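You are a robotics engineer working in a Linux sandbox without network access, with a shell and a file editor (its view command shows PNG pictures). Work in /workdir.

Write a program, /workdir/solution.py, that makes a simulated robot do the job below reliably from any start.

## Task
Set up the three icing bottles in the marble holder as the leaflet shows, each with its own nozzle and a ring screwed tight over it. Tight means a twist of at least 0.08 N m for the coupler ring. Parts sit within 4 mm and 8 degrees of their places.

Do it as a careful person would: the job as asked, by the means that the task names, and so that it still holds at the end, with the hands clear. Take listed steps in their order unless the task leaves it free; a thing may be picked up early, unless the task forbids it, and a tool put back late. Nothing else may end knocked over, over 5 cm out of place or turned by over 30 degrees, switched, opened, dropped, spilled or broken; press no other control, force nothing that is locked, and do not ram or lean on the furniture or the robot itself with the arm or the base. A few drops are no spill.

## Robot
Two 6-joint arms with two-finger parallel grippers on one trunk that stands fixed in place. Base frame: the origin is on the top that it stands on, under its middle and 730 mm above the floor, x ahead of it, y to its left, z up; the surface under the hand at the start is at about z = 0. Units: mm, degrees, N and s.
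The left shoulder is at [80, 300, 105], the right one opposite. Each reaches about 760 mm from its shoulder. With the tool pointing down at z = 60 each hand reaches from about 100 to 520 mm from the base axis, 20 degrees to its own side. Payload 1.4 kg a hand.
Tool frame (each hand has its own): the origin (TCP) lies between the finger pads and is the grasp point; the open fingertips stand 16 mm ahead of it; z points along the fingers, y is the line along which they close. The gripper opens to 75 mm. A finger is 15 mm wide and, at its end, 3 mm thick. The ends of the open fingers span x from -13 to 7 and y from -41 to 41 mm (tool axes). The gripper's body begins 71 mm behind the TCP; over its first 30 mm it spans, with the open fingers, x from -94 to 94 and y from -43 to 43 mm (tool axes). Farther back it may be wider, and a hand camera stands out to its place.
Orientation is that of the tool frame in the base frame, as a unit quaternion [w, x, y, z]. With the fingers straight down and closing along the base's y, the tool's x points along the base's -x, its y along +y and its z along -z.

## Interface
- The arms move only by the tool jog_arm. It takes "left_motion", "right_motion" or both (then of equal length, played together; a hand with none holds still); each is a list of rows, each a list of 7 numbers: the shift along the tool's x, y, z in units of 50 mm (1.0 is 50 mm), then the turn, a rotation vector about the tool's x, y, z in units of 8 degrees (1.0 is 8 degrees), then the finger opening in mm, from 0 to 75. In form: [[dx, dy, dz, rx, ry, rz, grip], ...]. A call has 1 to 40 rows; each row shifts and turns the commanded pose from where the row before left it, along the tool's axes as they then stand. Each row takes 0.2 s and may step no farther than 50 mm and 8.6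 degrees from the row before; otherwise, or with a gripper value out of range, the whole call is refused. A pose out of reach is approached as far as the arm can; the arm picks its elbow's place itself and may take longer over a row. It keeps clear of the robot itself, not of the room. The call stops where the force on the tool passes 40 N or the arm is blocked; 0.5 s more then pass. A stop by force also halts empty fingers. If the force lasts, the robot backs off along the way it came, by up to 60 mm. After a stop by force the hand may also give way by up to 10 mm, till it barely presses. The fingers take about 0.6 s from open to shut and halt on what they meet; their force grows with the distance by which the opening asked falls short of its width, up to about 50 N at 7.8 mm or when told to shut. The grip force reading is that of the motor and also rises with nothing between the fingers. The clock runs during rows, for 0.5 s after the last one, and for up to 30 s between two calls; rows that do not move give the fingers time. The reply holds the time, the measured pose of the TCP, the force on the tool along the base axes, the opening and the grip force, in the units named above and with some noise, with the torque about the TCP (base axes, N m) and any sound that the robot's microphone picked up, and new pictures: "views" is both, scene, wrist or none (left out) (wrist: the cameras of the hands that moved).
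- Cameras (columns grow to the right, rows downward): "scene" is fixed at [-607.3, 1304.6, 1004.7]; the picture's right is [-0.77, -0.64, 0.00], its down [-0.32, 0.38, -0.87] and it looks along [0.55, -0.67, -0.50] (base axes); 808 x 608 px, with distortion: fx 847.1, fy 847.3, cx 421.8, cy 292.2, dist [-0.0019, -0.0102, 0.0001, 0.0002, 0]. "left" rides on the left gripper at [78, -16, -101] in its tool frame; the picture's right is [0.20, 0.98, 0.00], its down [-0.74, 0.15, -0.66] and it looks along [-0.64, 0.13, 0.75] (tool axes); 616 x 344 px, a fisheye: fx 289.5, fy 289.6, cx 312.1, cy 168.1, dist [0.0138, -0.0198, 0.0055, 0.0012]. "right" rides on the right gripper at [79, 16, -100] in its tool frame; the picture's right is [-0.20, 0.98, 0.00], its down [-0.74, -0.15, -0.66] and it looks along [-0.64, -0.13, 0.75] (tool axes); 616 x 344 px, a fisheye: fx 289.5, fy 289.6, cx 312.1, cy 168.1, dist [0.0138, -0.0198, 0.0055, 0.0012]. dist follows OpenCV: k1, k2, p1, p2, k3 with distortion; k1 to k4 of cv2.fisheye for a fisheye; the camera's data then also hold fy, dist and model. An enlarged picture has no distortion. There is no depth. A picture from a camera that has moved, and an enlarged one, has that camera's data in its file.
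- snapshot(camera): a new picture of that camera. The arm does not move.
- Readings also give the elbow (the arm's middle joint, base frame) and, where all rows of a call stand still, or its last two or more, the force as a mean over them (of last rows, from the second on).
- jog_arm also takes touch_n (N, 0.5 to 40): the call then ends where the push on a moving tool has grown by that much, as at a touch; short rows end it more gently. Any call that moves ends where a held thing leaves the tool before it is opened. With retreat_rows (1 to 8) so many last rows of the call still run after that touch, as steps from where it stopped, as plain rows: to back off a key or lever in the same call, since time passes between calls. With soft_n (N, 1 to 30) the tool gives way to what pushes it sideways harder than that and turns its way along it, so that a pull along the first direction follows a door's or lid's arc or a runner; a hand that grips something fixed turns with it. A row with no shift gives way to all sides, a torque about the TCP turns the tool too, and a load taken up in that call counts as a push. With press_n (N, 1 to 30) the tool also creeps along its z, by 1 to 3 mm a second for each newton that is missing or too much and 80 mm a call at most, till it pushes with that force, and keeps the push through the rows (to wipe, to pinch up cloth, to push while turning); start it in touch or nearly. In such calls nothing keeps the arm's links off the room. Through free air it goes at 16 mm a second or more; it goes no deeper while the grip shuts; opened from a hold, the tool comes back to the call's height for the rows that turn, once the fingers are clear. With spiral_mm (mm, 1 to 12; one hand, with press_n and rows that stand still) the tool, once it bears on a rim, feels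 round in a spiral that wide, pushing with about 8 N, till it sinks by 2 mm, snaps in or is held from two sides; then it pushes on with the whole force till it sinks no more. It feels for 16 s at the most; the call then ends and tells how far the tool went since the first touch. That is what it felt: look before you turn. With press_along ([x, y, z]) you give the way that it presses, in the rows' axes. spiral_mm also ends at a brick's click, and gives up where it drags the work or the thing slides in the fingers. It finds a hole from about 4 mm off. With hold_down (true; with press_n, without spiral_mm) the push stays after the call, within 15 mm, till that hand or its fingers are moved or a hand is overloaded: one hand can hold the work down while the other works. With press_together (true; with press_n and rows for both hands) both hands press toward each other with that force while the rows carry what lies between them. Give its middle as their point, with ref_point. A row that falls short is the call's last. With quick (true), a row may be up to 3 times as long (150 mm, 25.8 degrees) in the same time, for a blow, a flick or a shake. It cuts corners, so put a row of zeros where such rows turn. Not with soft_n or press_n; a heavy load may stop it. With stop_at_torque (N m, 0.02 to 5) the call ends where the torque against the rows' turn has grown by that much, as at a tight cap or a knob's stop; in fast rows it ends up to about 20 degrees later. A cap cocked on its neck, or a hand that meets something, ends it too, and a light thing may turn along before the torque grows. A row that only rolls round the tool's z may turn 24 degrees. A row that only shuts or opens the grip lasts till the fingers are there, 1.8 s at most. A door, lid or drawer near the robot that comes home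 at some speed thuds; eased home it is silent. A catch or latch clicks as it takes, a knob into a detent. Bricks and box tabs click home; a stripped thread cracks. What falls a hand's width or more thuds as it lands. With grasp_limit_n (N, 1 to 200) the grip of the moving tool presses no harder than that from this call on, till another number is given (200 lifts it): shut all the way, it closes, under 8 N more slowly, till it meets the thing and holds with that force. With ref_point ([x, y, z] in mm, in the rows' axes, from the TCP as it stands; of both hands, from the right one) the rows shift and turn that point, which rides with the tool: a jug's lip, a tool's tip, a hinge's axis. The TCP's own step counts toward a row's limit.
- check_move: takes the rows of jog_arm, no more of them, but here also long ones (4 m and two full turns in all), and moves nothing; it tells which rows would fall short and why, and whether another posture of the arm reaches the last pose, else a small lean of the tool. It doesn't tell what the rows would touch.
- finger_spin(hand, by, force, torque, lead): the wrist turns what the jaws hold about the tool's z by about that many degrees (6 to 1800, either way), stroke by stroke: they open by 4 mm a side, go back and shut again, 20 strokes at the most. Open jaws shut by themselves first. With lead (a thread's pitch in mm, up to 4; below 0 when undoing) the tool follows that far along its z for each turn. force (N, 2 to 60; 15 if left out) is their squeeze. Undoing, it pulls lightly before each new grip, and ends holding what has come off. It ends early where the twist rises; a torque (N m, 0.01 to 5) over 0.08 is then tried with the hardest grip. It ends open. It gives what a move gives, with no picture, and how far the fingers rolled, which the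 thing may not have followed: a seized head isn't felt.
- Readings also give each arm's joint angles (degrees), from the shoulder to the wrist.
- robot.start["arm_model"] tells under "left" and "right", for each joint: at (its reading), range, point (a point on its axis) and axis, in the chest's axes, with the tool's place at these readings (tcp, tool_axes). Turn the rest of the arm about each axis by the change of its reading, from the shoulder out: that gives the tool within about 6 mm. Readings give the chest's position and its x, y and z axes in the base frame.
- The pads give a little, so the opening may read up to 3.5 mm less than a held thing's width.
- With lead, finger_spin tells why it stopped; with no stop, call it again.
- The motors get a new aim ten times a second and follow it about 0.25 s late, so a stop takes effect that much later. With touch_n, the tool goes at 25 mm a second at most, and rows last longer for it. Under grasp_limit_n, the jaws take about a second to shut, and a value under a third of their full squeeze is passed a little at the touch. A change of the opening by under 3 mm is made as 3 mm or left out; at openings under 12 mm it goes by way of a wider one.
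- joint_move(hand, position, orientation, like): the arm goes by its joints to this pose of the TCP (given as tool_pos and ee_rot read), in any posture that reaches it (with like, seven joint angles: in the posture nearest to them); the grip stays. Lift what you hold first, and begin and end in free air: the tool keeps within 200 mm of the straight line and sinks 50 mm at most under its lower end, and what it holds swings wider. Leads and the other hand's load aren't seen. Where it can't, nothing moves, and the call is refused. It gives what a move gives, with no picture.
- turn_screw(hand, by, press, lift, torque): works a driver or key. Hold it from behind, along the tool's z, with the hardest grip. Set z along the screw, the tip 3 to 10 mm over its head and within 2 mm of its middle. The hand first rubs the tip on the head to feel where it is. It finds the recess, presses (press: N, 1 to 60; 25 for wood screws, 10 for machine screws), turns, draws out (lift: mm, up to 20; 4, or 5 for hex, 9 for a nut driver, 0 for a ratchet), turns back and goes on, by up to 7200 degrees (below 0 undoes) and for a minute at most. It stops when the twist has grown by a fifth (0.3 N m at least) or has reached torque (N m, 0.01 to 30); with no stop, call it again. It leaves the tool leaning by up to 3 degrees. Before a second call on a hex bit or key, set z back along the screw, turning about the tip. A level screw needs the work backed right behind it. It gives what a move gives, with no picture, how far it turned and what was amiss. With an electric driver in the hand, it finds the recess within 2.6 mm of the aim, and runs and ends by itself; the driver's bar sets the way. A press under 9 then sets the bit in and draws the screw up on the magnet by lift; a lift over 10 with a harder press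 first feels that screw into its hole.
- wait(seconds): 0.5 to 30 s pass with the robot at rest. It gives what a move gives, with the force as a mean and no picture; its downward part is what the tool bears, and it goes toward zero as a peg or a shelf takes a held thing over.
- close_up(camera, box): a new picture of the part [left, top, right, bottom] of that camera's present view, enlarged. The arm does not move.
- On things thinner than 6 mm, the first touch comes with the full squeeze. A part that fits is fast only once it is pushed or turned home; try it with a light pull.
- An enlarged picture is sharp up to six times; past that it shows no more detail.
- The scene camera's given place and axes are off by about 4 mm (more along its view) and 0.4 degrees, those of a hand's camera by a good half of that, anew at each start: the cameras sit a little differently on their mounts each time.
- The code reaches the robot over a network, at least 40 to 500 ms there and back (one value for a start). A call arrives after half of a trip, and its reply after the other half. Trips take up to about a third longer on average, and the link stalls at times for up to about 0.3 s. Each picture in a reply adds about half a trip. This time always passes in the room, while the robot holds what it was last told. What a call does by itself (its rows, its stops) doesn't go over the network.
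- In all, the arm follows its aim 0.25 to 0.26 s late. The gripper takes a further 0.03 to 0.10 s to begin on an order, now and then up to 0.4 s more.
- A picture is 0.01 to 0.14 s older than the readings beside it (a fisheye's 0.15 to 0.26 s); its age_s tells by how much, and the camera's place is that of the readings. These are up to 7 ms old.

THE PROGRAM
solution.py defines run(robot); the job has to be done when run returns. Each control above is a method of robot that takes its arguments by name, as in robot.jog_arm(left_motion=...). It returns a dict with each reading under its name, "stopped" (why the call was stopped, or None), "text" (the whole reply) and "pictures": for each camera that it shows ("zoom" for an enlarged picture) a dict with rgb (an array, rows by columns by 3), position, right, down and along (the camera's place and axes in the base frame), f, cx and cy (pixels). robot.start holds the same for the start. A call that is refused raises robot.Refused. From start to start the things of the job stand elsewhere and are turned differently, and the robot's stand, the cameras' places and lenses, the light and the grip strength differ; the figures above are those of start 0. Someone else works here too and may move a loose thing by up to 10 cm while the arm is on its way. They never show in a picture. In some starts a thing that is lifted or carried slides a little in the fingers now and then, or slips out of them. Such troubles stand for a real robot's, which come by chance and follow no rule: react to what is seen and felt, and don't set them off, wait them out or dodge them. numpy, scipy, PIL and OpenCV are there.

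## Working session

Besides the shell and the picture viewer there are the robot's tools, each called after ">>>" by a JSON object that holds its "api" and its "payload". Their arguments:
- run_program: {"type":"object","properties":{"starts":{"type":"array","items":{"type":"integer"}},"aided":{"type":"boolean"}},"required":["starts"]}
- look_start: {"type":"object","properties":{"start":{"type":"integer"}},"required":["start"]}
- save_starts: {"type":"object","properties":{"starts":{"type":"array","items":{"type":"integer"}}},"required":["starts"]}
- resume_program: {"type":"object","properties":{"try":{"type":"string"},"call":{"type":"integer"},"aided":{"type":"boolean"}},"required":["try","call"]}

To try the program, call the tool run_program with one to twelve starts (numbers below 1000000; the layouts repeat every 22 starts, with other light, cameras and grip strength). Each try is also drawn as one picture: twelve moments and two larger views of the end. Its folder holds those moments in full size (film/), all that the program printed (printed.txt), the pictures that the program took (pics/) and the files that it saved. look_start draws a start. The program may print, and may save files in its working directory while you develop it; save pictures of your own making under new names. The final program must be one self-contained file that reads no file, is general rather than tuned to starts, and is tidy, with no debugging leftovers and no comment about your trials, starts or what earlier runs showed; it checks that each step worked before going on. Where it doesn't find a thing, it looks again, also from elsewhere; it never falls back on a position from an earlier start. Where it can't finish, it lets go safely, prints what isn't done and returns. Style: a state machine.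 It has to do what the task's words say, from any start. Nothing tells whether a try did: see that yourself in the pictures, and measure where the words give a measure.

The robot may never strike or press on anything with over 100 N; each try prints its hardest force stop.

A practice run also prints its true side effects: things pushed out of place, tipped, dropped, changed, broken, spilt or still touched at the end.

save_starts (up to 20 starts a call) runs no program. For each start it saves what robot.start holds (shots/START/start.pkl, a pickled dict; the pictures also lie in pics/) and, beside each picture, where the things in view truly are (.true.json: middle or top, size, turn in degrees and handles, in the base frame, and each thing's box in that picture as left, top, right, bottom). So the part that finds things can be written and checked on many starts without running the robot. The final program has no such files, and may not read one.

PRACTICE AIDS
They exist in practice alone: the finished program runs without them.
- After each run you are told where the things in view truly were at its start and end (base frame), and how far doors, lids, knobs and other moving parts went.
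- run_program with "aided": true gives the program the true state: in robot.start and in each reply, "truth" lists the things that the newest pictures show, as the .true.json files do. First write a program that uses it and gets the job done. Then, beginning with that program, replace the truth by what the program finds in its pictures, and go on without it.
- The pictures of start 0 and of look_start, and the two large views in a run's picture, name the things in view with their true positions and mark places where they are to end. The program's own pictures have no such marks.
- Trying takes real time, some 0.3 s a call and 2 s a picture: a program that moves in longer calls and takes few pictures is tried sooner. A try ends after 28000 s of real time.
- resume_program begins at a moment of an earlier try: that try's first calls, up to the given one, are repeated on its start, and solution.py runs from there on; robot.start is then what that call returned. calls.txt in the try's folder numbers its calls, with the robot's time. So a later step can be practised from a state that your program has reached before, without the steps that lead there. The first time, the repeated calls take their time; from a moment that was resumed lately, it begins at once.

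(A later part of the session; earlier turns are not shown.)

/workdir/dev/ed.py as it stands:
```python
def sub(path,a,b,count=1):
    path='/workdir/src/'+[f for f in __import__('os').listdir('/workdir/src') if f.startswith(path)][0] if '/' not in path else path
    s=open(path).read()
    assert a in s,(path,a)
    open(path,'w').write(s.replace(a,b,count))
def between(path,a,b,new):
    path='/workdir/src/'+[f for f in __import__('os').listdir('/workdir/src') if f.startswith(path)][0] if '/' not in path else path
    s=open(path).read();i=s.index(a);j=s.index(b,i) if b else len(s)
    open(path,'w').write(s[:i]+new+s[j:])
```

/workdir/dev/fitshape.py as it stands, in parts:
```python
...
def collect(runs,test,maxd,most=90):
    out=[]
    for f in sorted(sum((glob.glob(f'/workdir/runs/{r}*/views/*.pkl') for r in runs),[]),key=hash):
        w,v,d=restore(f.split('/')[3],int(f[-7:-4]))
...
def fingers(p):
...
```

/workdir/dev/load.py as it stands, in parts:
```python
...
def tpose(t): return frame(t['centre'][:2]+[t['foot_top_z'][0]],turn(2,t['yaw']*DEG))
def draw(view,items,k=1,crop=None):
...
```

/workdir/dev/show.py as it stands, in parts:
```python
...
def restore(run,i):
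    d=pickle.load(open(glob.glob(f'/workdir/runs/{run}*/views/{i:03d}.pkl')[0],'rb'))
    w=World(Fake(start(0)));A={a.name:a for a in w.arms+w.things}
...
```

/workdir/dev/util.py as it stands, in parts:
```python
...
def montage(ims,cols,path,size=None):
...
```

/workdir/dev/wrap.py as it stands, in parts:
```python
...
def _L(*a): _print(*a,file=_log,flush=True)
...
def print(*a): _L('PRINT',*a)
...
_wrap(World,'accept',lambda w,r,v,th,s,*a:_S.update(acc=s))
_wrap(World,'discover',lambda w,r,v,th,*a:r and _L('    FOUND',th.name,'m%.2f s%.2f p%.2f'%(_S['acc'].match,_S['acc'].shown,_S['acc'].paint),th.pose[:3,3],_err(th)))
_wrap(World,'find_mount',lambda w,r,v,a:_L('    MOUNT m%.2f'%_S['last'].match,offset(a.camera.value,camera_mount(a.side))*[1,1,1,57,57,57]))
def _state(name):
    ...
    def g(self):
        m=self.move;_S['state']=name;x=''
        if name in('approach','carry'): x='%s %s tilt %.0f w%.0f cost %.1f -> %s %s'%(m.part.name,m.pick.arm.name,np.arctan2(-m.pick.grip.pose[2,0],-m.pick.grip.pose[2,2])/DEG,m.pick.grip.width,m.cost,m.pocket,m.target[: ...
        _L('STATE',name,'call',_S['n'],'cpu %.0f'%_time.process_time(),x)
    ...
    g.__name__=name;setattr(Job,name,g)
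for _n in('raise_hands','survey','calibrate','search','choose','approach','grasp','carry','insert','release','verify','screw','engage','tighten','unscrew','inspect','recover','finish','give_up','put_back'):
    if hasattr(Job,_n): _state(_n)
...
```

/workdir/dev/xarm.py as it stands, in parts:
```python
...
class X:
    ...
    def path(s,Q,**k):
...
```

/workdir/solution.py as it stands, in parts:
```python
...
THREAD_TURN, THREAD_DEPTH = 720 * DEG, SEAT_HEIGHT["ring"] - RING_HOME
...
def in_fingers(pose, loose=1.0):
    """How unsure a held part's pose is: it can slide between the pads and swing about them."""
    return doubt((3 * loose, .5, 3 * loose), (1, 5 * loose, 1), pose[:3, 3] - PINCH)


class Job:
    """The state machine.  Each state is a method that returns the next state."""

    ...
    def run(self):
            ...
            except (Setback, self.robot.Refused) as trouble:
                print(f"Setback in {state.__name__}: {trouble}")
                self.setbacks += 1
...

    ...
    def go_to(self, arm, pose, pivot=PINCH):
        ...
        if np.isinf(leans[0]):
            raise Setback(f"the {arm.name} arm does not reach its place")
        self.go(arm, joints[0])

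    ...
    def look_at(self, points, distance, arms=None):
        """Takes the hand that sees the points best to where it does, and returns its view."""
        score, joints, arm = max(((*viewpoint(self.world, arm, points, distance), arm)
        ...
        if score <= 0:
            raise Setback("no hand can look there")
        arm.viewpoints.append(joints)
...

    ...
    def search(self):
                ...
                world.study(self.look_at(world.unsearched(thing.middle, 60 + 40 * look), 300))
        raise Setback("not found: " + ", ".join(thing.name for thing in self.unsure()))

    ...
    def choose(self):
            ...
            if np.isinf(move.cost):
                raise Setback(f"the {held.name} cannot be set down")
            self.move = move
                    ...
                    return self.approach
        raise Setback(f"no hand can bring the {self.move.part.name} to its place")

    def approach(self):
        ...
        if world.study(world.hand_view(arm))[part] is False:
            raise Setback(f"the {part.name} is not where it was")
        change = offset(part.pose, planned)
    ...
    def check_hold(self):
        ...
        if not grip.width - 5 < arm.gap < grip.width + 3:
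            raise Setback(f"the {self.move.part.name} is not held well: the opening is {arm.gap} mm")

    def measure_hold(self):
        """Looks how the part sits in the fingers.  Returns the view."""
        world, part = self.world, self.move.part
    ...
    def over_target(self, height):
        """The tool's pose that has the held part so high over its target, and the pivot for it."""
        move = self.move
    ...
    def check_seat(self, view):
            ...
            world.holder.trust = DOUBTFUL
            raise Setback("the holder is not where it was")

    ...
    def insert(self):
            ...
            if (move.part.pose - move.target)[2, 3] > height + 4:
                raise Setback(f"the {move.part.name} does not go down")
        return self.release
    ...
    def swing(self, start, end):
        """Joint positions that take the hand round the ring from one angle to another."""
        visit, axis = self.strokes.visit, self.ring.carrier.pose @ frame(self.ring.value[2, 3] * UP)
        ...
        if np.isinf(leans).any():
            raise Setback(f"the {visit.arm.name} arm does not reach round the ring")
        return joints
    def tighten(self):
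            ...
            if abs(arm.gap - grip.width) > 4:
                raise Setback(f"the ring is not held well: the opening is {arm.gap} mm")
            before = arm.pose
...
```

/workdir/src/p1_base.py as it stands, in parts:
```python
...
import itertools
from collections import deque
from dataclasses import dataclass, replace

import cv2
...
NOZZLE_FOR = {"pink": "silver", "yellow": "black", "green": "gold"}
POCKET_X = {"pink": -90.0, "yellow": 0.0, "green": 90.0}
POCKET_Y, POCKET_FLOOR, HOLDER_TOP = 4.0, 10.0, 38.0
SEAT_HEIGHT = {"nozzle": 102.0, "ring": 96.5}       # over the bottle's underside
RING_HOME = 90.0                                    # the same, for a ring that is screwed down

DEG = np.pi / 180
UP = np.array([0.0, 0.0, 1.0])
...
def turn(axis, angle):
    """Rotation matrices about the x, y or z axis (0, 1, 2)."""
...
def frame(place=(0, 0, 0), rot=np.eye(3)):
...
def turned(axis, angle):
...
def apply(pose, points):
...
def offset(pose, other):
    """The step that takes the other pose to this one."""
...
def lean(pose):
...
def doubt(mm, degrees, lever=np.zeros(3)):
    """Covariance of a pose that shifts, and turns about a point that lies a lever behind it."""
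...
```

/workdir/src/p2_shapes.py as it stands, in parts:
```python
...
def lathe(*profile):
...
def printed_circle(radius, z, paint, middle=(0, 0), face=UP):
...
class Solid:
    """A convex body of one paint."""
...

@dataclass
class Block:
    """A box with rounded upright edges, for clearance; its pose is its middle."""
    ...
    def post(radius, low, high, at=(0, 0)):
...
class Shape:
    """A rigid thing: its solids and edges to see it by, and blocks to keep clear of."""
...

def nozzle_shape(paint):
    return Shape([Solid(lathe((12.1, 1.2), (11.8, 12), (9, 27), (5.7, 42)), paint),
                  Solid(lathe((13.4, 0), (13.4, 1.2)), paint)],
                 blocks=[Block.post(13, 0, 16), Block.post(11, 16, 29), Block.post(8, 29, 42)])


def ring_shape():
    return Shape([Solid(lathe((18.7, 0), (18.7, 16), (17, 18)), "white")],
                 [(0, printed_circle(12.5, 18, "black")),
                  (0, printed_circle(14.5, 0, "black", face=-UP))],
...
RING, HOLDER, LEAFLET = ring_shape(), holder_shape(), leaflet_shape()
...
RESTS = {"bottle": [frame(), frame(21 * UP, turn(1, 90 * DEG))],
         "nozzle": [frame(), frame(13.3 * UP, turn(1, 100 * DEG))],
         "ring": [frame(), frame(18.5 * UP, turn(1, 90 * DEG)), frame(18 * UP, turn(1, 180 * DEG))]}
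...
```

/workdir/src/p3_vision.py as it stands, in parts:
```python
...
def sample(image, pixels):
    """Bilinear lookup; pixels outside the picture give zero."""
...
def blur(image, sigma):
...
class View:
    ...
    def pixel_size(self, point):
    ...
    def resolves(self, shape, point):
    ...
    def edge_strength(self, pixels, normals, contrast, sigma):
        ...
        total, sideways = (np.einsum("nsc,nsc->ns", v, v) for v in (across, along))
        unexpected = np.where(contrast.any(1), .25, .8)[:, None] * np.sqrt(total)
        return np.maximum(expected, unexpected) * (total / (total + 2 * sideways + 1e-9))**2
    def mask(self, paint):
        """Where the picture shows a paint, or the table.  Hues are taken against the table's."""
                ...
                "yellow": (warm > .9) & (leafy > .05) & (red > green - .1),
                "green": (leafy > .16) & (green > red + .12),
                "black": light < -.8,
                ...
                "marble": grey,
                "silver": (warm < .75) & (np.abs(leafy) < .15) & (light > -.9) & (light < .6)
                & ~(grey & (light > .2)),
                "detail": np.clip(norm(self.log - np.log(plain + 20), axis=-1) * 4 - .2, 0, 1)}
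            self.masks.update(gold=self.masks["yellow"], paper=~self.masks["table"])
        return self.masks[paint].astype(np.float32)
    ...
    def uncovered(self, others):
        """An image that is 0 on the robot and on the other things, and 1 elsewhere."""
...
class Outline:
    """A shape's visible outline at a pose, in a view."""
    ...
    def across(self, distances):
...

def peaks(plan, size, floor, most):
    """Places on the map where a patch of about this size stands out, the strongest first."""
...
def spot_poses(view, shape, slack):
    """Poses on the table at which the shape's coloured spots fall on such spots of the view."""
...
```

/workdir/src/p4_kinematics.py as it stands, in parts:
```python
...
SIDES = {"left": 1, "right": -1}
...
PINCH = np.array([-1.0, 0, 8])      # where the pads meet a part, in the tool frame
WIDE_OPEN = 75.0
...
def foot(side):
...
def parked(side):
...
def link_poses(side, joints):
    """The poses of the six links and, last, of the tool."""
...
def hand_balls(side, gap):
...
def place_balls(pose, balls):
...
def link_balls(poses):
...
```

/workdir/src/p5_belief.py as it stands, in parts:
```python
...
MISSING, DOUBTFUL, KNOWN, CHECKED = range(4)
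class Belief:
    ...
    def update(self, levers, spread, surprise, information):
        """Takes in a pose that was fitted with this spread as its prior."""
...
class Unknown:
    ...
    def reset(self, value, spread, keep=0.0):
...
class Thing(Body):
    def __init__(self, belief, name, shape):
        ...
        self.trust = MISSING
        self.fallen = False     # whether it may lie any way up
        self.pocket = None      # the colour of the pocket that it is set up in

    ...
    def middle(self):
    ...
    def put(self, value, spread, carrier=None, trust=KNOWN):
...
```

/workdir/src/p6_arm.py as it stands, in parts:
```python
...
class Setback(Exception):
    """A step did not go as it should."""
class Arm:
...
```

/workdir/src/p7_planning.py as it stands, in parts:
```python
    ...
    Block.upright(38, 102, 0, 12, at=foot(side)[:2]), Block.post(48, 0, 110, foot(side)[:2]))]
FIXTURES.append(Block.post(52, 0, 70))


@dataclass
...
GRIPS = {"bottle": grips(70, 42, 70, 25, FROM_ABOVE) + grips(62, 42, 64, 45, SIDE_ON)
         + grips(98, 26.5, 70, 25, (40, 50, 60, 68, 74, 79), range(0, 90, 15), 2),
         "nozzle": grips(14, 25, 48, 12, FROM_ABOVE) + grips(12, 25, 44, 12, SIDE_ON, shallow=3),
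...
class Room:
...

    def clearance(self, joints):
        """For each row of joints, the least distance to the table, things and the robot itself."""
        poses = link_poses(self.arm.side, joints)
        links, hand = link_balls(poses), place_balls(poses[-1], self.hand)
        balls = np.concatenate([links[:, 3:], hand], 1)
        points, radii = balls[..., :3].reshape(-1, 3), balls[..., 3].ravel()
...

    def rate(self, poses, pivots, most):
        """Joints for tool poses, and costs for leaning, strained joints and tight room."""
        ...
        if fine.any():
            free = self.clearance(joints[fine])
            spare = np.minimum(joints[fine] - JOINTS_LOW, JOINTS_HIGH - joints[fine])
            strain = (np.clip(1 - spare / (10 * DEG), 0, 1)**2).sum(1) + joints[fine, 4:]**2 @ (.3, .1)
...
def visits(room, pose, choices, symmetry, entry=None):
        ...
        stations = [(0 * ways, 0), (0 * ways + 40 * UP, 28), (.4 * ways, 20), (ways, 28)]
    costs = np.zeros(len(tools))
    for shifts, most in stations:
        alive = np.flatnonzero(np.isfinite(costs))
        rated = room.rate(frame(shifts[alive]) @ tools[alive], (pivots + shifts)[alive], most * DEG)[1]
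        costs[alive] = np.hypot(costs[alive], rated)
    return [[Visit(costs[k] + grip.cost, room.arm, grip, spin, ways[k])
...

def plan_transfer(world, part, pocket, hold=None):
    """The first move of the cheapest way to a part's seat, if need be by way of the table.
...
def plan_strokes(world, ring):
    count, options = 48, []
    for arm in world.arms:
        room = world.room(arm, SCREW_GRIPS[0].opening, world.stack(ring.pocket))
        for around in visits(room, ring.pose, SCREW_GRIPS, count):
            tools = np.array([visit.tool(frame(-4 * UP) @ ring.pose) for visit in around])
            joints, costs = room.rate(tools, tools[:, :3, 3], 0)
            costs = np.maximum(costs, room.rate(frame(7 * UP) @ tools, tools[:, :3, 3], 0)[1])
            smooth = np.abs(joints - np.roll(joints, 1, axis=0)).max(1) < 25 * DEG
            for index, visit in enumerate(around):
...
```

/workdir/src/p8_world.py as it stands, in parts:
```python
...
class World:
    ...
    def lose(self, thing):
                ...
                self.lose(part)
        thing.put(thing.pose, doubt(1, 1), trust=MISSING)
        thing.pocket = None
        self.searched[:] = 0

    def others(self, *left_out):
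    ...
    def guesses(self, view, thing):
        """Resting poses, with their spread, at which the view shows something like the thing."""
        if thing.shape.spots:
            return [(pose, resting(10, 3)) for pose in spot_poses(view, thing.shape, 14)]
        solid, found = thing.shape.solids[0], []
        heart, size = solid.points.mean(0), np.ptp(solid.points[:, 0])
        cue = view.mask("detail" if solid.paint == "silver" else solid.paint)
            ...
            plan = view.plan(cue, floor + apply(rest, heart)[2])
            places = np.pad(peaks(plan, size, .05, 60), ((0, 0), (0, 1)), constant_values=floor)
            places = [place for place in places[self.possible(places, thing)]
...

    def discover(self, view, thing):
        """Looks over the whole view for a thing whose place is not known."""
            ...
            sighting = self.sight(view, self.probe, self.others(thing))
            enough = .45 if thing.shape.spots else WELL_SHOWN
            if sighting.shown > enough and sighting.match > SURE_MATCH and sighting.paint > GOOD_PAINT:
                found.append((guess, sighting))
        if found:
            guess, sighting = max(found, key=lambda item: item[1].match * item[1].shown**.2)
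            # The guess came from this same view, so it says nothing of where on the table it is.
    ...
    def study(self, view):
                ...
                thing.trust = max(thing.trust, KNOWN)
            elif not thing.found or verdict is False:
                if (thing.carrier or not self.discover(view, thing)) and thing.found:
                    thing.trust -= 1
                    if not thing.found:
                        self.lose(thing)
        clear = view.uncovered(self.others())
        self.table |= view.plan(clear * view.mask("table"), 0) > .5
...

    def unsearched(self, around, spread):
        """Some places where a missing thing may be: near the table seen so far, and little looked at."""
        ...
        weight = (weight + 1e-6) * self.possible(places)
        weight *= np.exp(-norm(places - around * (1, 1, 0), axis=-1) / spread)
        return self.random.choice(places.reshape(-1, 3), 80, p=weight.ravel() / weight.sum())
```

```bash
cd /workdir/dev && python - <<'EOF'
from ed import *
sub('p5','''        self.fallen = False     # whether it may lie any way up
''','''        self.last_known = None  # its pose when it was last trusted
        self.fallen = False     # whether it may lie any way up
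''')
between('p7','def plan_transfer','@dataclass\nclass Strokes','''def plan_transfer(world, part, pocket, hold=None, set_down=False):
    """The first move of the cheapest way to a part's seat, if need be by way of the table.

    A part that is in a hand already starts from that hold."""
    choices = ([hold] if hold else []) + GRIPS[part.kind]

    def best_visits(pose, entry=None, left_out=()):
        return [cheapest(options) for arm in world.arms for options in
                visits(world.room(arm, 0, [part, *left_out]), pose, choices, SYMMETRY[part.kind], entry)]

    def link(picks, places, target, further=0.0, into=None):
        return cheapest([Transfer(pick.cost + place.cost + further, part, pick, place, target, into)
                         for pick, place in zip(picks, places)])

    seat = world.seat(part.kind, pocket)
    there = best_visits(seat, ENTRY[part.kind], world.stack(pocket))
    here = best_visits(part.pose) if not hold else [
        replace(visit, cost=0 if visit.grip is hold and visit.arm is part.carrier else np.inf)
        for visit in there]
    options = [link(here, there, seat, np.inf if set_down else 0, pocket)]
    if options[0].cost > cheapest(here).cost + cheapest(there).cost + SET_DOWN_COST:
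        spots = [(spot, best_visits(spot, 30), best_visits(spot)) for spot in world.free_spots(part)]
        to_go = [link(picks, there, seat).cost for _, _, picks in spots]
        to_go = [min([cost] + [link(picks, places, spot, rest + SET_DOWN_COST).cost
                               for (spot, places, _), rest in zip(spots, to_go)])
                 for (_, _, picks), cost in zip(spots, to_go)]
        options += [link(here, places, spot, rest + SET_DOWN_COST)
                    for (spot, places, _), rest in zip(spots, to_go)]
    return cheapest(options)


''')
# per-grip opening in the clearance check
sub('p7','''    def clearance(self, joints):
        """For each row of joints, the least distance to the table, things and the robot itself."""
        poses = link_poses(self.arm.side, joints)
        links, hand = link_balls(poses), place_balls(poses[-1], self.hand)
''','''    def clearance(self, joints, wider=0.0):
        """For each row of joints, the least distance to the table, things and the robot itself.

        The fingers may be opened wider, by another amount in each row."""
        poses = link_poses(self.arm.side, joints)
        links, hand = link_balls(poses), place_balls(poses[-1], self.hand)
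        hand[:, :len(SPREADING), :3] += SPREADING[:, None] * (poses[-1][:, :3, 1].T * wider).T[:, None]
''')
sub('p7','''    def rate(self, poses, pivots, most):''','''    def rate(self, poses, pivots, most, openings):''')
sub('p7','''            free = self.clearance(joints[fine])
''','''            free = self.clearance(joints[fine], openings[fine])
''')
sub('p7','''    costs = np.zeros(len(tools))
''','''    costs, openings = np.zeros(len(tools)), np.repeat([grip.opening for grip in choices], symmetry)
''')
sub('p7','''        rated = room.rate(frame(shifts[alive]) @ tools[alive], (pivots + shifts)[alive], most * DEG)[1]
''','''        _, rated = room.rate(frame(shifts[alive]) @ tools[alive], (pivots + shifts)[alive],
                             most * DEG, openings[alive])
''')
sub('p7','''world.room(arm, SCREW_GRIPS[0].opening, world.stack(ring.pocket))''','''world.room(arm, 0, world.stack(ring.pocket))''')
sub('p7','''            joints, costs = room.rate(tools, tools[:, :3, 3], 0)
            costs = np.maximum(costs, room.rate(frame(7 * UP) @ tools, tools[:, :3, 3], 0)[1])
''','''            joints, costs = room.rate(tools, tools[:, :3, 3], 0, openings)
            costs = np.maximum(costs, room.rate(frame(7 * UP) @ tools, tools[:, :3, 3], 0, openings)[1])
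''')
sub('p7','''    count, options = 48, []
''','''    count, options = 48, []
    openings = np.full(count, SCREW_GRIPS[0].opening)
''')
sub('p7','''FIXTURES.append(Block.post(52, 0, 70))
''','''FIXTURES.append(Block.post(52, 0, 70))
SPREADING = (hand_balls(1, 1) - hand_balls(1, 0))[:, 1]     # how the hand's balls move as it opens
''')
sub('p7','grips(98, 26.5, 70, 25,','grips(98, 26.5, 56, 25,')

sub('p8','''        thing.put(thing.pose, doubt(1, 1), trust=MISSING)
        thing.pocket = None
        self.searched[:] = 0
''','''        self.distrust(thing)
        thing.put(thing.pose, doubt(1, 1), trust=MISSING)
        thing.pocket = None
        self.searched[:] = 0

    @staticmethod
    def distrust(thing):
        if thing.trust >= KNOWN:
            thing.trust, thing.last_known = DOUBTFUL, thing.pose

    def next_parts(self, pocket):
        """The loose parts that may go into a pocket next."""
        names = (f"{pocket} bottle", f"{NOZZLE_FOR[pocket]} nozzle", "ring", None)
        return [part for part in self.parts
                if part.name == names[len(self.stack(pocket))] and not part.pocket]

    def adopt(self, part, pocket):
        """Counts a part as set up if it sits on its seat; a ring may be at any depth of its thread."""
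        base, place = self.base(part.kind, pocket)
        off = inv(base.pose @ place) @ part.pose
        sunk = np.clip(-off[2, 3], 0, THREAD_DEPTH if part.kind == "ring" else 0)
        if norm(off[:3, 3] + sunk * UP) > 3.5 or lean(off) > 7 * DEG:
            return False
        part.put(place @ frame(-sunk * UP), SEAT_PLAY[part.kind], base)
        part.pocket = pocket
        return True
''')
sub('p1','''RING_HOME = 90.0                                    # the same, for a ring that is screwed down
''','''THREAD_DEPTH, THREAD_TURNS = 6.5, 2                 # from where a ring is set on to where it is home
''')
sub('p8','''        if thing.shape.spots:
            return [(pose, resting(10, 3)) for pose in spot_poses(view, thing.shape, 14)]
        solid, found = thing.shape.solids[0], []
''','''        found = [] if thing.last_known is None else [(thing.last_known, resting(10, 10, thing.fallen))]
        if thing.shape.spots:
            return found + [(pose, resting(10, 3)) for pose in spot_poses(view, thing.shape, 14)]
        solid = thing.shape.solids[0]
''')
sub('p8','''            elif not thing.found or verdict is False:
                if (thing.carrier or not self.discover(view, thing)) and thing.found:
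                    thing.trust -= 1
                    if not thing.found:
                        self.lose(thing)
''','''            elif verdict is False:
                if thing.trust == CHECKED:
                    thing.trust = KNOWN
                elif thing.trust == KNOWN:
                    self.distrust(thing)
                else:
                    self.lose(thing)
            if not thing.found:
                self.discover(view, thing)
''')
sub('p8','''            if sighting.shown > enough and''','''            if view.resolves(thing.shape, guess[:3, 3]) and sighting.shown > enough and''')
sub('p3','''            self.masks.update(gold=self.masks["yellow"], paper=~self.masks["table"])''','''            self.masks["paper"] = ~self.masks["table"]''')
sub('p3','''                "green": (leafy''','''                "gold": (warm > .65) & (leafy > .02) & (red > green - .1),
                "green": (leafy''')
sub('p3','np.where(contrast.any(1), .25, .8)','np.where(contrast.any(1), .25, 1.5)')
EOF
cat > /workdir/src/p9_job.py <<'EOF'
# ----------------------------------------------------------------------------------- job

MOST_SETBACKS, MOST_LOOKS = 8, 20       # in a row, without getting a step further
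# Heights over its seat by which a part goes down; it is lined up at the first.
DESCENT = {"bottle": (35, 20, 0), "nozzle": (16, 0), "ring": (54, 38, 18, 7, 0)}
TIGHT_TORQUE = .2       # N m; well over the 0.08 asked for, since the reading is rough


def in_fingers(pose, loose=1.0):
    """How unsure a held part's pose is: it can slide between the pads and swing about them."""
    return doubt((3 * loose, .5, 3 * loose), (1.5 * loose, 5 * loose, 1.5 * loose), pose[:3, 3] - PINCH)


class Job:
    """The state machine.  Each state is a method that returns the next state."""

    def __init__(self, robot):
        self.robot, self.world = robot, World(robot)
        self.troubles = (Setback, robot.Refused)
        self.pocket = None      # the colour of the pocket being worked on
        self.move = None        # the transfer under way
        self.strokes = None     # the screwing under way
        self.tight = set()      # pockets whose ring is tight
        self.calibrated = False
        self.setbacks = 0       # since the last step that was done

    def run(self):
        state = self.raise_hands
        while state:
            try:
                state = state()
            except self.troubles as trouble:
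                print(f"Setback in {state.__name__}: {trouble}")
                self.setbacks += 1
                state = self.recover if self.setbacks < MOST_SETBACKS else self.give_up

    # ---- common moves

    def go(self, arm, joints):
        for other in self.world.arms:
            if other is not arm:
                self.park(other)
        arm.travel(self.world.room(arm, arm.gap).route(joints))

    def go_to(self, arm, pose, pivot=PINCH):
        joints, leans = arm.solve(pose[None], apply(pose, pivot)[None], 35 * DEG, DEG)
        if np.isinf(leans[0]):
            raise Setback(f"the {arm.name} arm does not reach its place")
        self.go(arm, joints[0])

    def park(self, arm):
        if np.abs(arm.joints - parked(arm.side)).max() > 6 * DEG:
            arm.travel(self.world.room(arm, arm.gap).route(parked(arm.side)))

    def look_at(self, points, distance, arms=None):
        """Takes the hand that sees the points best to where it does, and returns its view."""
        score, joints, arm = max(((*viewpoint(self.world, arm, points, distance), arm)
                                  for arm in arms or self.world.arms), key=lambda option: option[0])
        if score <= 0:
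            raise Setback("no hand can look there")
        arm.viewpoints.append(joints)
        self.go(arm, joints)
        return self.world.hand_view(arm)

    def unsure(self):
        return [thing for thing in [self.world.holder] + self.world.parts if thing.trust < KNOWN]

    def held(self):
        return next((part for part in self.world.parts if isinstance(part.carrier, Arm)), None)

    # ---- finding things

    def raise_hands(self):
        for arm in self.world.arms:
            self.world.find_mount(self.world.hand_view(arm), arm)
            arm.travel([*arm.line(frame(170 * UP) @ arm.pose), parked(arm.side)])
        return self.search

    def survey(self):
        """Looks over the table with the scene camera, piece by piece."""
        world = self.world
        world.study(world.scene_view())
        for x, y in itertools.product((180, 540), (0, 400, -400)):
            if not all(thing.found for thing in world.things):
                view = world.close_view(np.array([x, y, 20]), 250)
                if view:
                    world.study(view)

    def calibrate(self):
        world = self.world
        for arm in world.arms:
            for distance in (380, 300, 240):
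                world.study(self.look_at(apply(world.holder.pose, HOLDER.points), distance, [arm]))
                if not world.holder.found:
                    return self.search
        self.calibrated = True
        return self.search

    def search(self):
        world = self.world
        for look in range(MOST_LOOKS):
            if world.holder.found and not self.calibrated:
                return self.calibrate
            if not self.unsure():
                return self.choose
            thing = self.unsure()[0]
            if thing.found:
                if world.study(self.look_at(thing.middle[None], 170 + 1.2 * thing.shape.radius)).get(thing):
                    thing.trust = CHECKED
            elif look % 6 == (0 if thing.last_known is None else 3):
                self.survey()
            else:
                thing.fallen |= look > (8 if thing.last_known is None else 1) and thing in world.parts
                world.study(self.look_at(world.unsearched(thing.last_known, 60 + 40 * look), 300))
        raise Setback("not found: " + ", ".join(thing.name for thing in self.unsure()))

    # ---- moving a part

    def choose(self):
        world, held = self.world, self.held()
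        if self.unsure():
            return self.search
        if held:
            hold = replace(self.move.pick.grip, pose=inv(held.value), width=held.carrier.gap)
            move = plan_transfer(world, held, self.pocket, hold, set_down=self.setbacks > 2)
            if np.isinf(move.cost):
                raise Setback(f"the {held.name} cannot be set down")
            self.move = move
            return self.carry
        for pocket in POCKET_X:
            while any(world.adopt(part, pocket) for part in world.next_parts(pocket)):
                self.tight.discard(pocket)
        self.tight = {pocket for pocket in self.tight if not world.next_parts(pocket)}
        pockets = sorted(set(POCKET_X) - self.tight, key=lambda pocket: -min(
            norm(world.seat("bottle", pocket)[:3, 3] - foot(side)) for side in SIDES.values()))
        if not pockets:
            return self.inspect
        for self.pocket in pockets:
            if not world.next_parts(self.pocket):
                return self.engage
        step = min(len(world.stack(pocket)) for pocket in pockets)
        for self.pocket in pockets:
            if len(world.stack(self.pocket)) == step:
                self.move = cheapest(plan_transfer(world, part, self.pocket)
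                                     for part in world.next_parts(self.pocket))
                if np.isfinite(self.move.cost):
                    return self.approach
        raise Setback(f"no hand can bring the {self.move.part.name} to its place")

    def approach(self):
        world, part, pick = self.world, self.move.part, self.move.pick
        arm, planned = pick.arm, part.pose
        self.go_to(arm, pick.tool(planned, 1))
        arm.set_grip(pick.grip.opening)
        if world.study(world.hand_view(arm))[part] is False:
            raise Setback(f"the {part.name} is not where it was")
        if self.unsure() or norm((part.pose - planned)[:3, 3]) > 12:
            return self.choose
        arm.settle(pick.tool(part.pose, .4), within=4)
        if not world.observe(world.hand_view(arm), part):
            raise Setback(f"the {part.name} is not where it was")
        arm.settle(pick.tool(part.pose, .1), within=2.5)
        arm.settle(pick.tool(part.pose))
        return self.grasp

    def check_hold(self):
        grip, arm = self.move.pick.grip, self.move.pick.arm
        if not grip.width - 5 < arm.gap < grip.width + 3:
            raise Setback(f"the {self.move.part.name} is not held well: the opening is {arm.gap} mm")

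    def measure_hold(self):
        """Looks how the part sits in the fingers.  Returns the view."""
        world, part = self.world, self.move.part
        view = world.hand_view(self.move.pick.arm)
        self.check_hold()
        part.reset(part.value, in_fingers(part.value))
        if not world.observe(view, part):
            self.find_in_fingers(view, part)
        return view

    def find_in_fingers(self, view, part):
        """Looks for a part that has slid far along its axis or swung about the pads."""
        world, before, found = self.world, part.value, []
        for slide, swing in itertools.product((0, .25, .5, .75), (0, 30, -30, 60, -60)):
            guess = (frame(PINCH, turn(1, swing * DEG)) @ frame(-PINCH) @ before
                     @ frame(-slide * part.shape.radius * UP))
            part.reset(guess, in_fingers(guess, 2))
            sighting = world.sight(view, part, world.others(part))
            if sighting.shown > ENOUGH_SHOWN and sighting.match > SURE_MATCH:
                found.append((sighting.match, inv(part.carrier.pose) @ sighting.pose))
        _, best = max(found, key=lambda item: item[0], default=(0, before))
        part.reset(best, in_fingers(best))

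    def grasp(self):
        part, pick = self.move.part, self.move.pick
        pick.arm.set_grip(0, pick.grip.force)
        self.check_hold()
        held = inv(pick.grip.pose)
        part.put(held, in_fingers(held), pick.arm)
        pick.arm.travel(pick.arm.line(frame(40 * UP) @ pick.arm.pose), 12)
        self.measure_hold()
        return self.carry

    def over_target(self, height):
        """The tool's pose that has the held part so high over its target, and the pivot for it."""
        move = self.move
        if move.pocket:
            move.target = self.world.seat(move.part.kind, move.pocket)
        return frame(height * UP) @ move.target @ move.place.spin @ inv(move.part.value), move.part.value[:3, 3]

    def check_seat(self, view):
        """Measures the holder and what stands in the pocket being worked on."""
        world = self.world
        verdicts = [world.observe(view, thing) for thing in [world.holder] + world.stack(self.pocket)]
        if False in verdicts and not any(verdicts):
            world.distrust(world.holder)
            raise Setback("the holder is not where it was")

    def carry(self):
        self.go_to(self.move.place.arm, *self.over_target(self.move.place.way[2] + 12))
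        self.check_seat(self.measure_hold())
        return self.insert

    def insert(self):
        move, arm = self.move, self.move.place.arm
        first, *heights = DESCENT[move.part.kind] if move.pocket else (20, 0)
        for _ in range(3):
            arm.settle(*self.over_target(first))
            self.check_seat(self.measure_hold())
            pose, pivot = self.over_target(first)
            if norm((apply(pose, pivot) - apply(arm.pose, pivot))[:2]) < 1.5:
                break
        for height in heights:
            arm.follow(arm.line(*self.over_target(height - 1.5)), 6)
            self.check_hold()
            if (move.part.pose - move.target)[2, 3] > height + 1.5 and move.pocket:
                pose, pivot = self.over_target(height - 3)
                spiral = [radius * turn(2, radius * 2.5)[:, 0] for radius in np.arange(1, 6, .35)]
                arm.follow([arm.line(frame(shift) @ pose, pivot)[-1] for shift in spiral + [0 * UP]], 2)
                self.check_hold()
            if (move.part.pose - move.target)[2, 3] > height + 4:
                raise Setback(f"the {move.part.name} does not go down")
        return self.release

    def release(self):
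        move, part, arm = self.move, self.move.part, self.move.place.arm
        arm.set_grip(min(move.pick.grip.width + 18, move.pick.grip.opening))
        if move.pocket:
            base, place = self.world.base(part.kind, move.pocket)
            part.put(place, doubt(2, 4), base)
        else:
            part.put(move.target, resting(12, 8))
            self.world.distrust(part)
        part.fallen = True
        arm.travel(arm.line(frame(move.place.way) @ arm.pose), 12)
        return self.verify if move.pocket else self.search

    def shows_seated(self, part, arm):
        """Whether the part is seen on its seat, from where the hand is or else from elsewhere."""
        world = self.world
        for look in range(3):
            view = self.look_at(part.middle[None], 200) if look else world.hand_view(arm)
            for thing in dict.fromkeys((world.holder, part.carrier)):
                world.observe(view, thing)
            if world.observe(view, part) and world.adopt(part, self.pocket):
                return True
        world.lose(part)
        return False

    def verify(self):
        if not self.shows_seated(self.move.part, self.move.place.arm):
            raise Setback(f"the {self.move.part.name} does not sit in its place")
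        self.setbacks = 0
        return self.choose

    # ---- screwing

    @property
    def ring(self):
        return next(part for part in self.world.stack(self.pocket) if part.kind == "ring")

    def engage(self):
        self.strokes = plan_strokes(self.world, self.ring)
        visit = self.strokes.visit
        self.go_to(visit.arm, visit.tool(self.ring.pose, 1))
        visit.arm.set_grip(visit.grip.opening)
        for share in (.5, 0):
            self.check_seat(self.world.hand_view(visit.arm))
            visit.arm.settle(visit.tool(self.ring.pose, share), within=1.2 + 4 * share)
        return self.tighten

    def swing(self, start, end):
        """Joint positions that take the hand round the ring from one angle to another."""
        visit, axis = self.strokes.visit, self.ring.carrier.pose @ frame(self.ring.value[2, 3] * UP)
        poses = visit.tool(axis @ turned(2, np.linspace(start, end, 16)))
        joints, leans = visit.arm.solve(poses, poses[:, :3, 3] + poses[:, :3, :3] @ PINCH, 20 * DEG, .5 * DEG)
        if np.isinf(leans).any():
            raise Setback(f"the {visit.arm.name} arm does not reach round the ring")
        return joints

    def stroke(self, angle, start, end, **options):
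        """Swings the open hand from its angle to the start, grips the ring and turns it.

        Returns the angle that it got to, and whether the twist stopped it."""
        arm, grip, ring = self.strokes.visit.arm, self.strokes.visit.grip, self.ring
        arm.travel(self.swing(angle, start))
        arm.set_grip(0, grip.force)
        if abs(arm.gap - grip.width) > 4:
            raise Setback(f"the ring is not held well: the opening is {arm.gap} mm")
        before = arm.pose
        stopped = arm.follow(self.swing(start, end), 26, **options)
        angle = start + offset(arm.pose, before)[5]
        if stopped:
            arm.follow(self.swing(angle, angle + np.sign(end - start) * 9 * DEG), 8)
        arm.set_grip(grip.opening)
        risen = (angle - start) / (2 * np.pi) / THREAD_TURNS * THREAD_DEPTH
        ring.value[2, 3] = np.clip(ring.value[2, 3] + risen, SEAT_HEIGHT["ring"] - THREAD_DEPTH, SEAT_HEIGHT["ring"])
        return angle, bool(stopped)

    def let_go_of_ring(self, angle):
        """Draws the open hand back and measures how far down its thread the ring is."""
        arm, ring = self.strokes.visit.arm, self.ring
        arm.travel(self.swing(angle, 0))
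        arm.travel(arm.line(frame(.5 * self.strokes.visit.way) @ arm.pose), 16)
        ring.reset(ring.value, doubt((.5, .5, 3), 3))
        if not self.shows_seated(ring, arm):
            raise Setback(f"the ring does not sit on the {self.pocket} bottle")
        return SEAT_HEIGHT["ring"] - ring.value[2, 3]

    def tighten(self):
        """Turns the ring clockwise until a fresh stroke is stopped by its twist at once."""
        back, forth = self.strokes.back, self.strokes.forth
        done, angle, stops = 0.0, 0.0, 0
        while done < 2 * np.pi * (THREAD_TURNS + 1.5) and not (stops > 1 and back - angle < 25 * DEG):
            angle, stopped = self.stroke(angle, back, forth, stop_at_torque=TIGHT_TORQUE)
            done, stops = done + back - angle, stops + 1 if stopped else 0
        depth = self.let_go_of_ring(angle)
        print("turned", done / DEG, stops, depth)
        if stops < 2:
            raise Setback(f"the ring on the {self.pocket} bottle does not get tight")
        if depth < THREAD_DEPTH - 3:
            return self.unscrew
        self.tight.add(self.pocket)
        self.setbacks = 0
        return self.choose

    def unscrew(self):
        """Turns back a ring that binds before it is home, so that its thread can take anew."""
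        visit, back, forth = self.strokes.visit, self.strokes.back, self.strokes.forth
        visit.arm.settle(visit.tool(self.ring.pose))
        angle = 0.0
        for _ in range(int(2.5 * np.pi / (back - forth)) + 1):
            angle, _ = self.stroke(angle, forth, back)
        self.let_go_of_ring(angle)
        raise Setback(f"the ring on the {self.pocket} bottle bound before it was home")

    # ---- setbacks and ending

    def recover(self):
        """Finds out what the hands hold, and takes them up out of the way."""
        world = self.world
        for arm in world.arms:
            arm.jog([arm.aim] * 3)
            load = next((part for part in world.parts if part.carrier is arm), None)
            if load and arm.gap < 10:
                load.fallen = True
                world.lose(load)
                load = None
            if not load and arm.grip == 0:
                arm.set_grip(min(max(arm.gap, 30) + 18, WIDE_OPEN))
            if arm.pose[2, 3] < 200:
                arm.travel(arm.line(frame(50 * UP) @ arm.pose), 12)
            if load:
                self.find_in_fingers(world.hand_view(arm), load)
        part = self.move and self.move.part
        if part and not part.pocket and part is not self.held():
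            world.lose(part) if part.carrier else world.distrust(part)
        return self.search

    def inspect(self):
        world = self.world
        world.study(self.look_at(np.array([part.middle for part in world.parts]), 260))
        return self.search if self.unsure() else self.finish

    def give_up(self):
        """Lowers what is held until it rests, if possible on a free place, and lets go."""
        held = self.held()
        if held:
            arm = held.carrier
            with suppress(*self.troubles):
                hold = replace(self.move.pick.grip, pose=inv(held.value))
                self.move = plan_transfer(self.world, held, self.pocket, hold, set_down=True)
                if np.isfinite(self.move.cost):
                    self.go_to(arm, *self.over_target(40))
            with suppress(*self.troubles):
                drop = apply(held.pose, held.shape.points)[:, 2].min()
                arm.follow(arm.line(frame(-drop * UP) @ arm.pose), 5, touch_n=6)
        for arm in self.world.arms:
            with suppress(*self.troubles):
                if arm.grip == 0:
                    arm.set_grip(min(arm.gap + 18, WIDE_OPEN))
        if held:
            held.put(held.pose, doubt(5, 5))
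        return self.finish

    def finish(self):
        for arm in self.world.arms:
            with suppress(*self.troubles):
                self.park(arm)
        for pocket in POCKET_X:
            count = len(self.world.stack(pocket))
            steps = ["the bottle is not in the holder", "its nozzle is not on", "its ring is not on"][count:]
            if steps or pocket not in self.tight:
                print(f"Not done, {pocket}: " + ", ".join(steps or ["its ring is not tight"]))


def run(robot):
    Job(robot).run()
EOF
cd /workdir/dev && python - <<'EOF'
from ed import *
sub('p1','from collections import deque\n','from collections import deque\nfrom contextlib import suppress\n')
sub('p8','''    def unsearched(self, around, spread):''','''    def unsearched(self, last_pose, spread):''')
sub('p8','''        weight *= np.exp(-norm(places - around * (1, 1, 0), axis=-1) / spread)''','''        around, spread = ((300, 0), 400) if last_pose is None else (last_pose[:2, 3], spread)
        weight *= np.exp(-norm(places[..., :2] - around, axis=-1) / spread)''')
W='/workdir/dev/wrap.py'
sub(W,"'raise_hands','survey',","'raise_hands',")
sub(W,"""_L('    FOUND',th.name,'m%.2f s%.2f p%.2f'%(_S['acc'].match,_S['acc'].shown,_S['acc'].paint)""","""_L('    FOUND',th.name,'m%.2f s%.2f'%(_S['acc'].match,_S['acc'].shown)""")
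EOF
export OMP_NUM_THREADS=1 OPENBLAS_NUM_THREADS=1
cat > t4.py <<'EOF'
# discovery test on saved views: recall and false finds.  t4.py name fallen runs...
from show import *
import os
name,fallen=sys.argv[1].replace('_',' '),int(sys.argv[2])
T=[];F=[];miss=[];ims=[];t0=time.time()
for run in sys.argv[3:]:
  for rd in sorted(glob.glob(f'/workdir/runs/{run}*')):
    r=os.path.basename(rd)
    for f in sorted(glob.glob(rd+'/views/*.pkl')):
        i=int(os.path.basename(f)[:3]);w,v,d=restore(r,i)
        if d['state'] not in('search','calibrate','approach','inspect') or not all(t.found for t in w.things): continue
        for t in w.things[:2]: w.observe(v,t)
        th=[t for t in w.parts if t.name==name][0]
        ghost=Thing(w.belief,name,th.shape);ghost.fallen=bool(fallen)
        if w.discover(v,ghost):
            s=w.sight(v,ghost,w.others(ghost));F.append((r,i,round(s.match,2),round(s.shown,2),round(s.paint,2)));ims.append(draw(v,[(th.shape,ghost.pose,[],(255,0,0))],2,150))
        if th.carrier or th.trust<KNOWN or not v.resolves(th.shape,th.pose[:3,3]): continue
        s=w.sight(v,th,w.others(th))
        if s.shown>.8 and s.match>.25:
            p=th.pose;th.trust=0;th.fallen=bool(fallen);ok=w.discover(v,th) and norm((th.pose-p)[:3,3])<25 and lean(inv(p)@th.pose)<.3
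            T.append((ok,s.match,s.paint))
            if not ok: miss.append((r,i,round(s.match,2),round(s.paint,2),th.found))
T=np.array(T);print('recall',T[:,0].mean(),len(T),'m',np.percentile(T[:,1],[0,5,20,50]),'p',np.percentile(T[:,2],[0,5,20,50]),'%.0fs'%(time.time()-t0));print('miss',*[' '.join(map(str,x)) for x in miss[:12]],sep=' | ');print('false',len(F),*[' '.join(map(str,x)) for x in F[:24]],sep=' | ')
if ims: montage(ims[:24],8,'a.png')
EOF
sed -i "s#glob.glob(f'/workdir/runs/{run}\*/views/{i:03d}.pkl')\[0\]#f'/workdir/runs/{run}/views/{i:03d}.pkl'#" show.py
rm -f ../out/a.png; (python t4.py gold_nozzle 0 014 > /tmp/g.txt &) ; python t4.py silver_nozzle 0 014; sleep 3; cat /tmp/g.txt
```

```text
recall 0.5714285714285714 7 m [0.7  0.73 0.8  0.82] p [0.55 0.67 0.95 1.  ] 41s
miss | 014_start0 42 0.79 1.0 True | 014_start0 43 0.84 0.94 False | 014_start9 32 0.93 1.0 False
false | 9 | 014_start0 42 0.76 1.0 1.0 | 014_start0 48 0.72 1.0 0.66 | 014_start0 54 0.81 1.0 0.6 | 014_start3 20 0.75 0.62 1.0 | 014_start7 26 0.86 0.98 0.99 | 014_start7 71 0.88 1.0 1.0 | 014_start9 7 0.67 0.78 0.84 | 014_start9 10 0.5 0.33 1.0 | 014_start9 73 0.68 1.0 0.95
recall 1.0 14 m [0.95 0.96 0.98 1.  ] p [0.97 0.98 0.98 1.  ] 31s
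miss
false | 0
```

View /workdir/out/a.png

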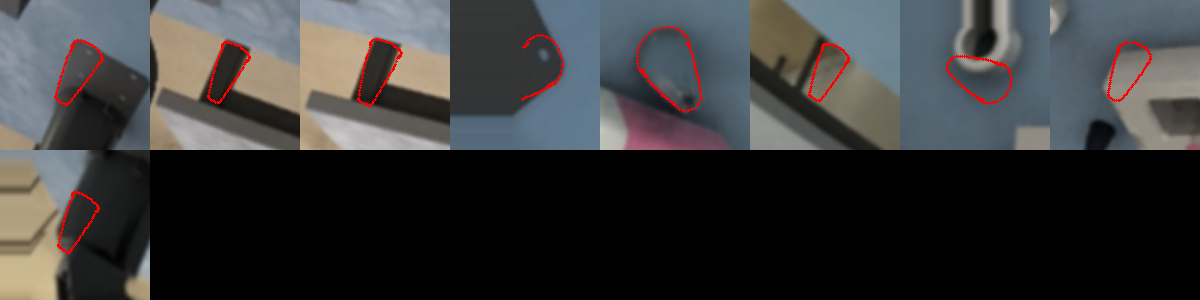

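```bash
cd /workdir/dev && export OMP_NUM_THREADS=1 OPENBLAS_NUM_THREADS=1 && cat > t5.py <<'EOF'
from show import *
import os
ims=[]
for run in sys.argv[1:]:
  for rd in sorted(glob.glob(f'/workdir/runs/{run}*')):
    r=os.path.basename(rd)
    for f in sorted(glob.glob(rd+'/views/*.pkl')):
        i=int(os.path.basename(f)[:3]);w,v,d=restore(r,i)
        t=[t for t in d['truth'] if 'silver' in t['name']]
        if not t or t[0]['centre'][2]>25: continue
        th=[t for t in w.parts if t.name=='silver nozzle'][0]
        if not v.resolves(th.shape,np.array(t[0]['centre'])): continue
        if not th.found or norm(th.middle-t[0]['centre'])>30: th.put(tpose(t[0]),resting(8,3))
        s=w.sight(v,th,w.others(th))
        if s.shown>.7:
            k=float(np.clip(v.pixel_size(th.middle)*2,1,3.5))
            im=draw(v,[(th.shape,s.pose,[(HOLDER,frame(v.eye-19*UP))],(255,0,0))],k,150);cv2.putText(im,'%s %d %.2f'%(r[9:],i,s.match),(2,12),0,.4,(255,255,0),1);ims.append(im)
montage(ims[:40],8,'b.png')
EOF
python t5.py 014
```

```text
(no output)
```

View /workdir/out/b.png

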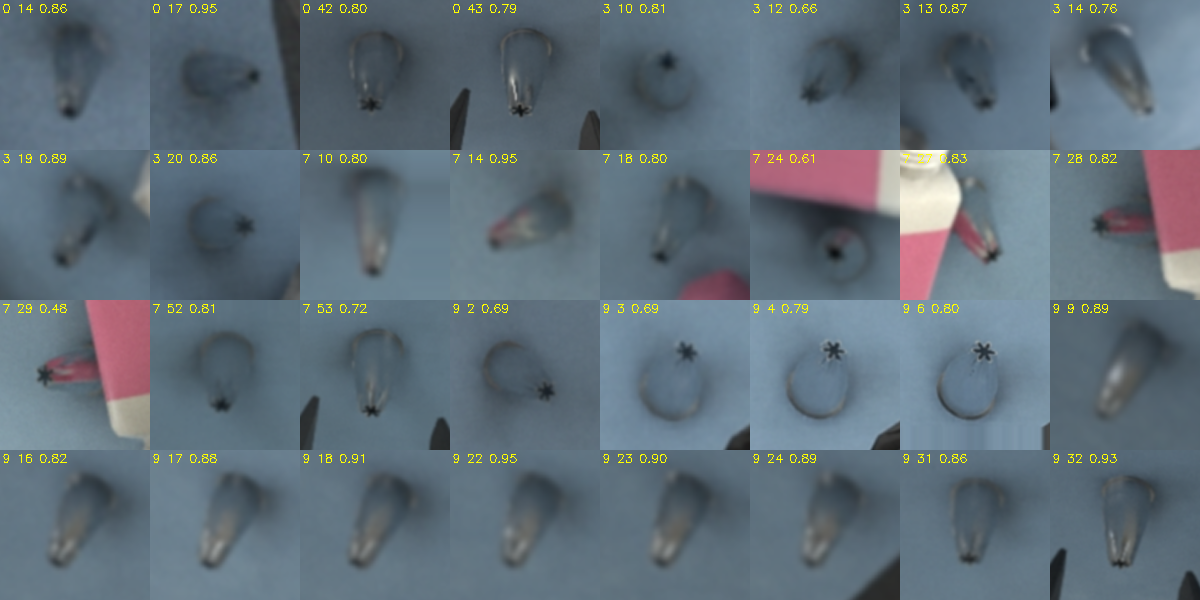

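```bash
cd /workdir/dev && export OMP_NUM_THREADS=1 OPENBLAS_NUM_THREADS=1 && python - <<'EOF'
from ed import *
between('p2','def nozzle_shape','def ring_shape','''def nozzle_shape(paint):
    """The silver one mirrors what is around it; what shows best of it is its dark mouth."""
    return Shape([Solid(lathe((12.1, 1.2), (11.8, 12), (9, 27), (5.7, 42)), paint),
                  Solid(lathe((13.4, 0), (13.4, 1.2)), paint)],
                 [(0, printed_circle(4.2, 42, "black"))] if paint == "silver" else [],
                 blocks=[Block.post(13, 0, 16), Block.post(11, 16, 29), Block.post(8, 29, 42)])


''')
sub('p3','''                "silver": (warm < .75) & (np.abs(leafy) < .15) & (light > -.9) & (light < .6)
                & ~(grey & (light > .2)),
''','''                "silver": (light > -.9) & ((warm < .75) | (leafy < 0)),
''')
sub('p3','''def peaks(''','''def table_share(view, shape, pose, others):
    """How much of what is right around the shape shows the table, not counting known things."""
    outline = Outline(view, shape, pose, others)
    around = outline.across(2 + np.array([2, 5, 9]) / view.pixel_size(pose[:3, 3]))
    counted = sample(view.uncovered(others), around)
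    return (sample(view.mask("table"), around) * counted).sum() / (counted.sum() + .02 * counted.size)


def peaks(''')
between('p8','        solid = thing.shape.solids[0]','            places = np.pad(peaks','''        solid = thing.shape.solids[0]
        heart, size = solid.points.mean(0), np.ptp(solid.points[:, 0])
        clear = view.uncovered(self.others(thing))
        for floor, rest in itertools.product((0, HOLDER_TOP), RESTS[thing.kind]):
            height = floor + apply(rest, heart)[2]
            if floor:
                clear = view.uncovered(self.others(thing, self.holder))
            plan = view.plan(clear * view.mask("detail" if solid.paint == "silver" else solid.paint), height)
            if solid.paint == "silver" and not floor:
                plan *= 3 * (blur(view.plan(clear * (1 - view.mask("table")), height), 10) < .3)
''')
between('p8','''            enough = .45''','''        if found:
            guess, sighting = max''','''            if view.resolves(thing.shape, guess[:3, 3]) and self.convincing(view, thing, sighting):
                found.append((guess, sighting))
''')
sub('p8','''    def discover(self''','''    def convincing(self, view, thing, sighting):
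        if (sighting.shown < (.45 if thing.shape.spots else WELL_SHOWN)
                or sighting.match < SURE_MATCH or sighting.paint < GOOD_PAINT):
            return False
        # Much else is grey or black, but not with bare table all round it.
        if thing.shape.solids[0].paint in ("silver", "black") and sighting.pose[2, 3] < HOLDER_TOP - 10:
            return table_share(view, thing.shape, sighting.pose, self.others(thing)) > .8
        return True

    def discover(self''')
sub('/workdir/dev/t4.py',"not all(t.found for t in w.things)","not all(t.found for t in w.parts if t.name!=name)")
sub('/workdir/dev/t4.py',"        ghost=Thing(","""        tt=[t for t in d['truth'] if all(k in t['name'] for k in name.split())]
        if name!='ring' and tt and tt[0]['foot_top_z'][0]<2 and (not th.found or norm(th.middle-tt[0]['centre'])>30): th.put(tpose(tt[0]),resting(8,3));w.observe(v,th)
        ghost=Thing(""")
sub('/workdir/dev/t4.py',"round(s.paint,2),th.found))","round(table_share(v,th.shape,s.pose,w.others(th)),2),th.found))")
EOF
rm -f ../out/a.png; (python t4.py black_nozzle 0 014 > /tmp/g.txt &) ; python t4.py silver_nozzle 0 014; sleep 3; cat /tmp/g.txt
```

```text
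recall 0.7777777777777778 9 m [0.62 0.63 0.69 0.74] p [0.98 0.98 0.99 1.  ] 44s
miss | 014_start0 42 0.74 0.98 False | 014_start7 29 0.62 0.91 False
false | 2 | 014_start7 25 0.75 0.7 0.99 | 014_start7 26 0.74 0.99 0.98
recall 1.0 14 m [0.93 0.95 0.96 1.  ] p [0.63 0.7  0.97 1.  ] 27s
miss
false | 0
```

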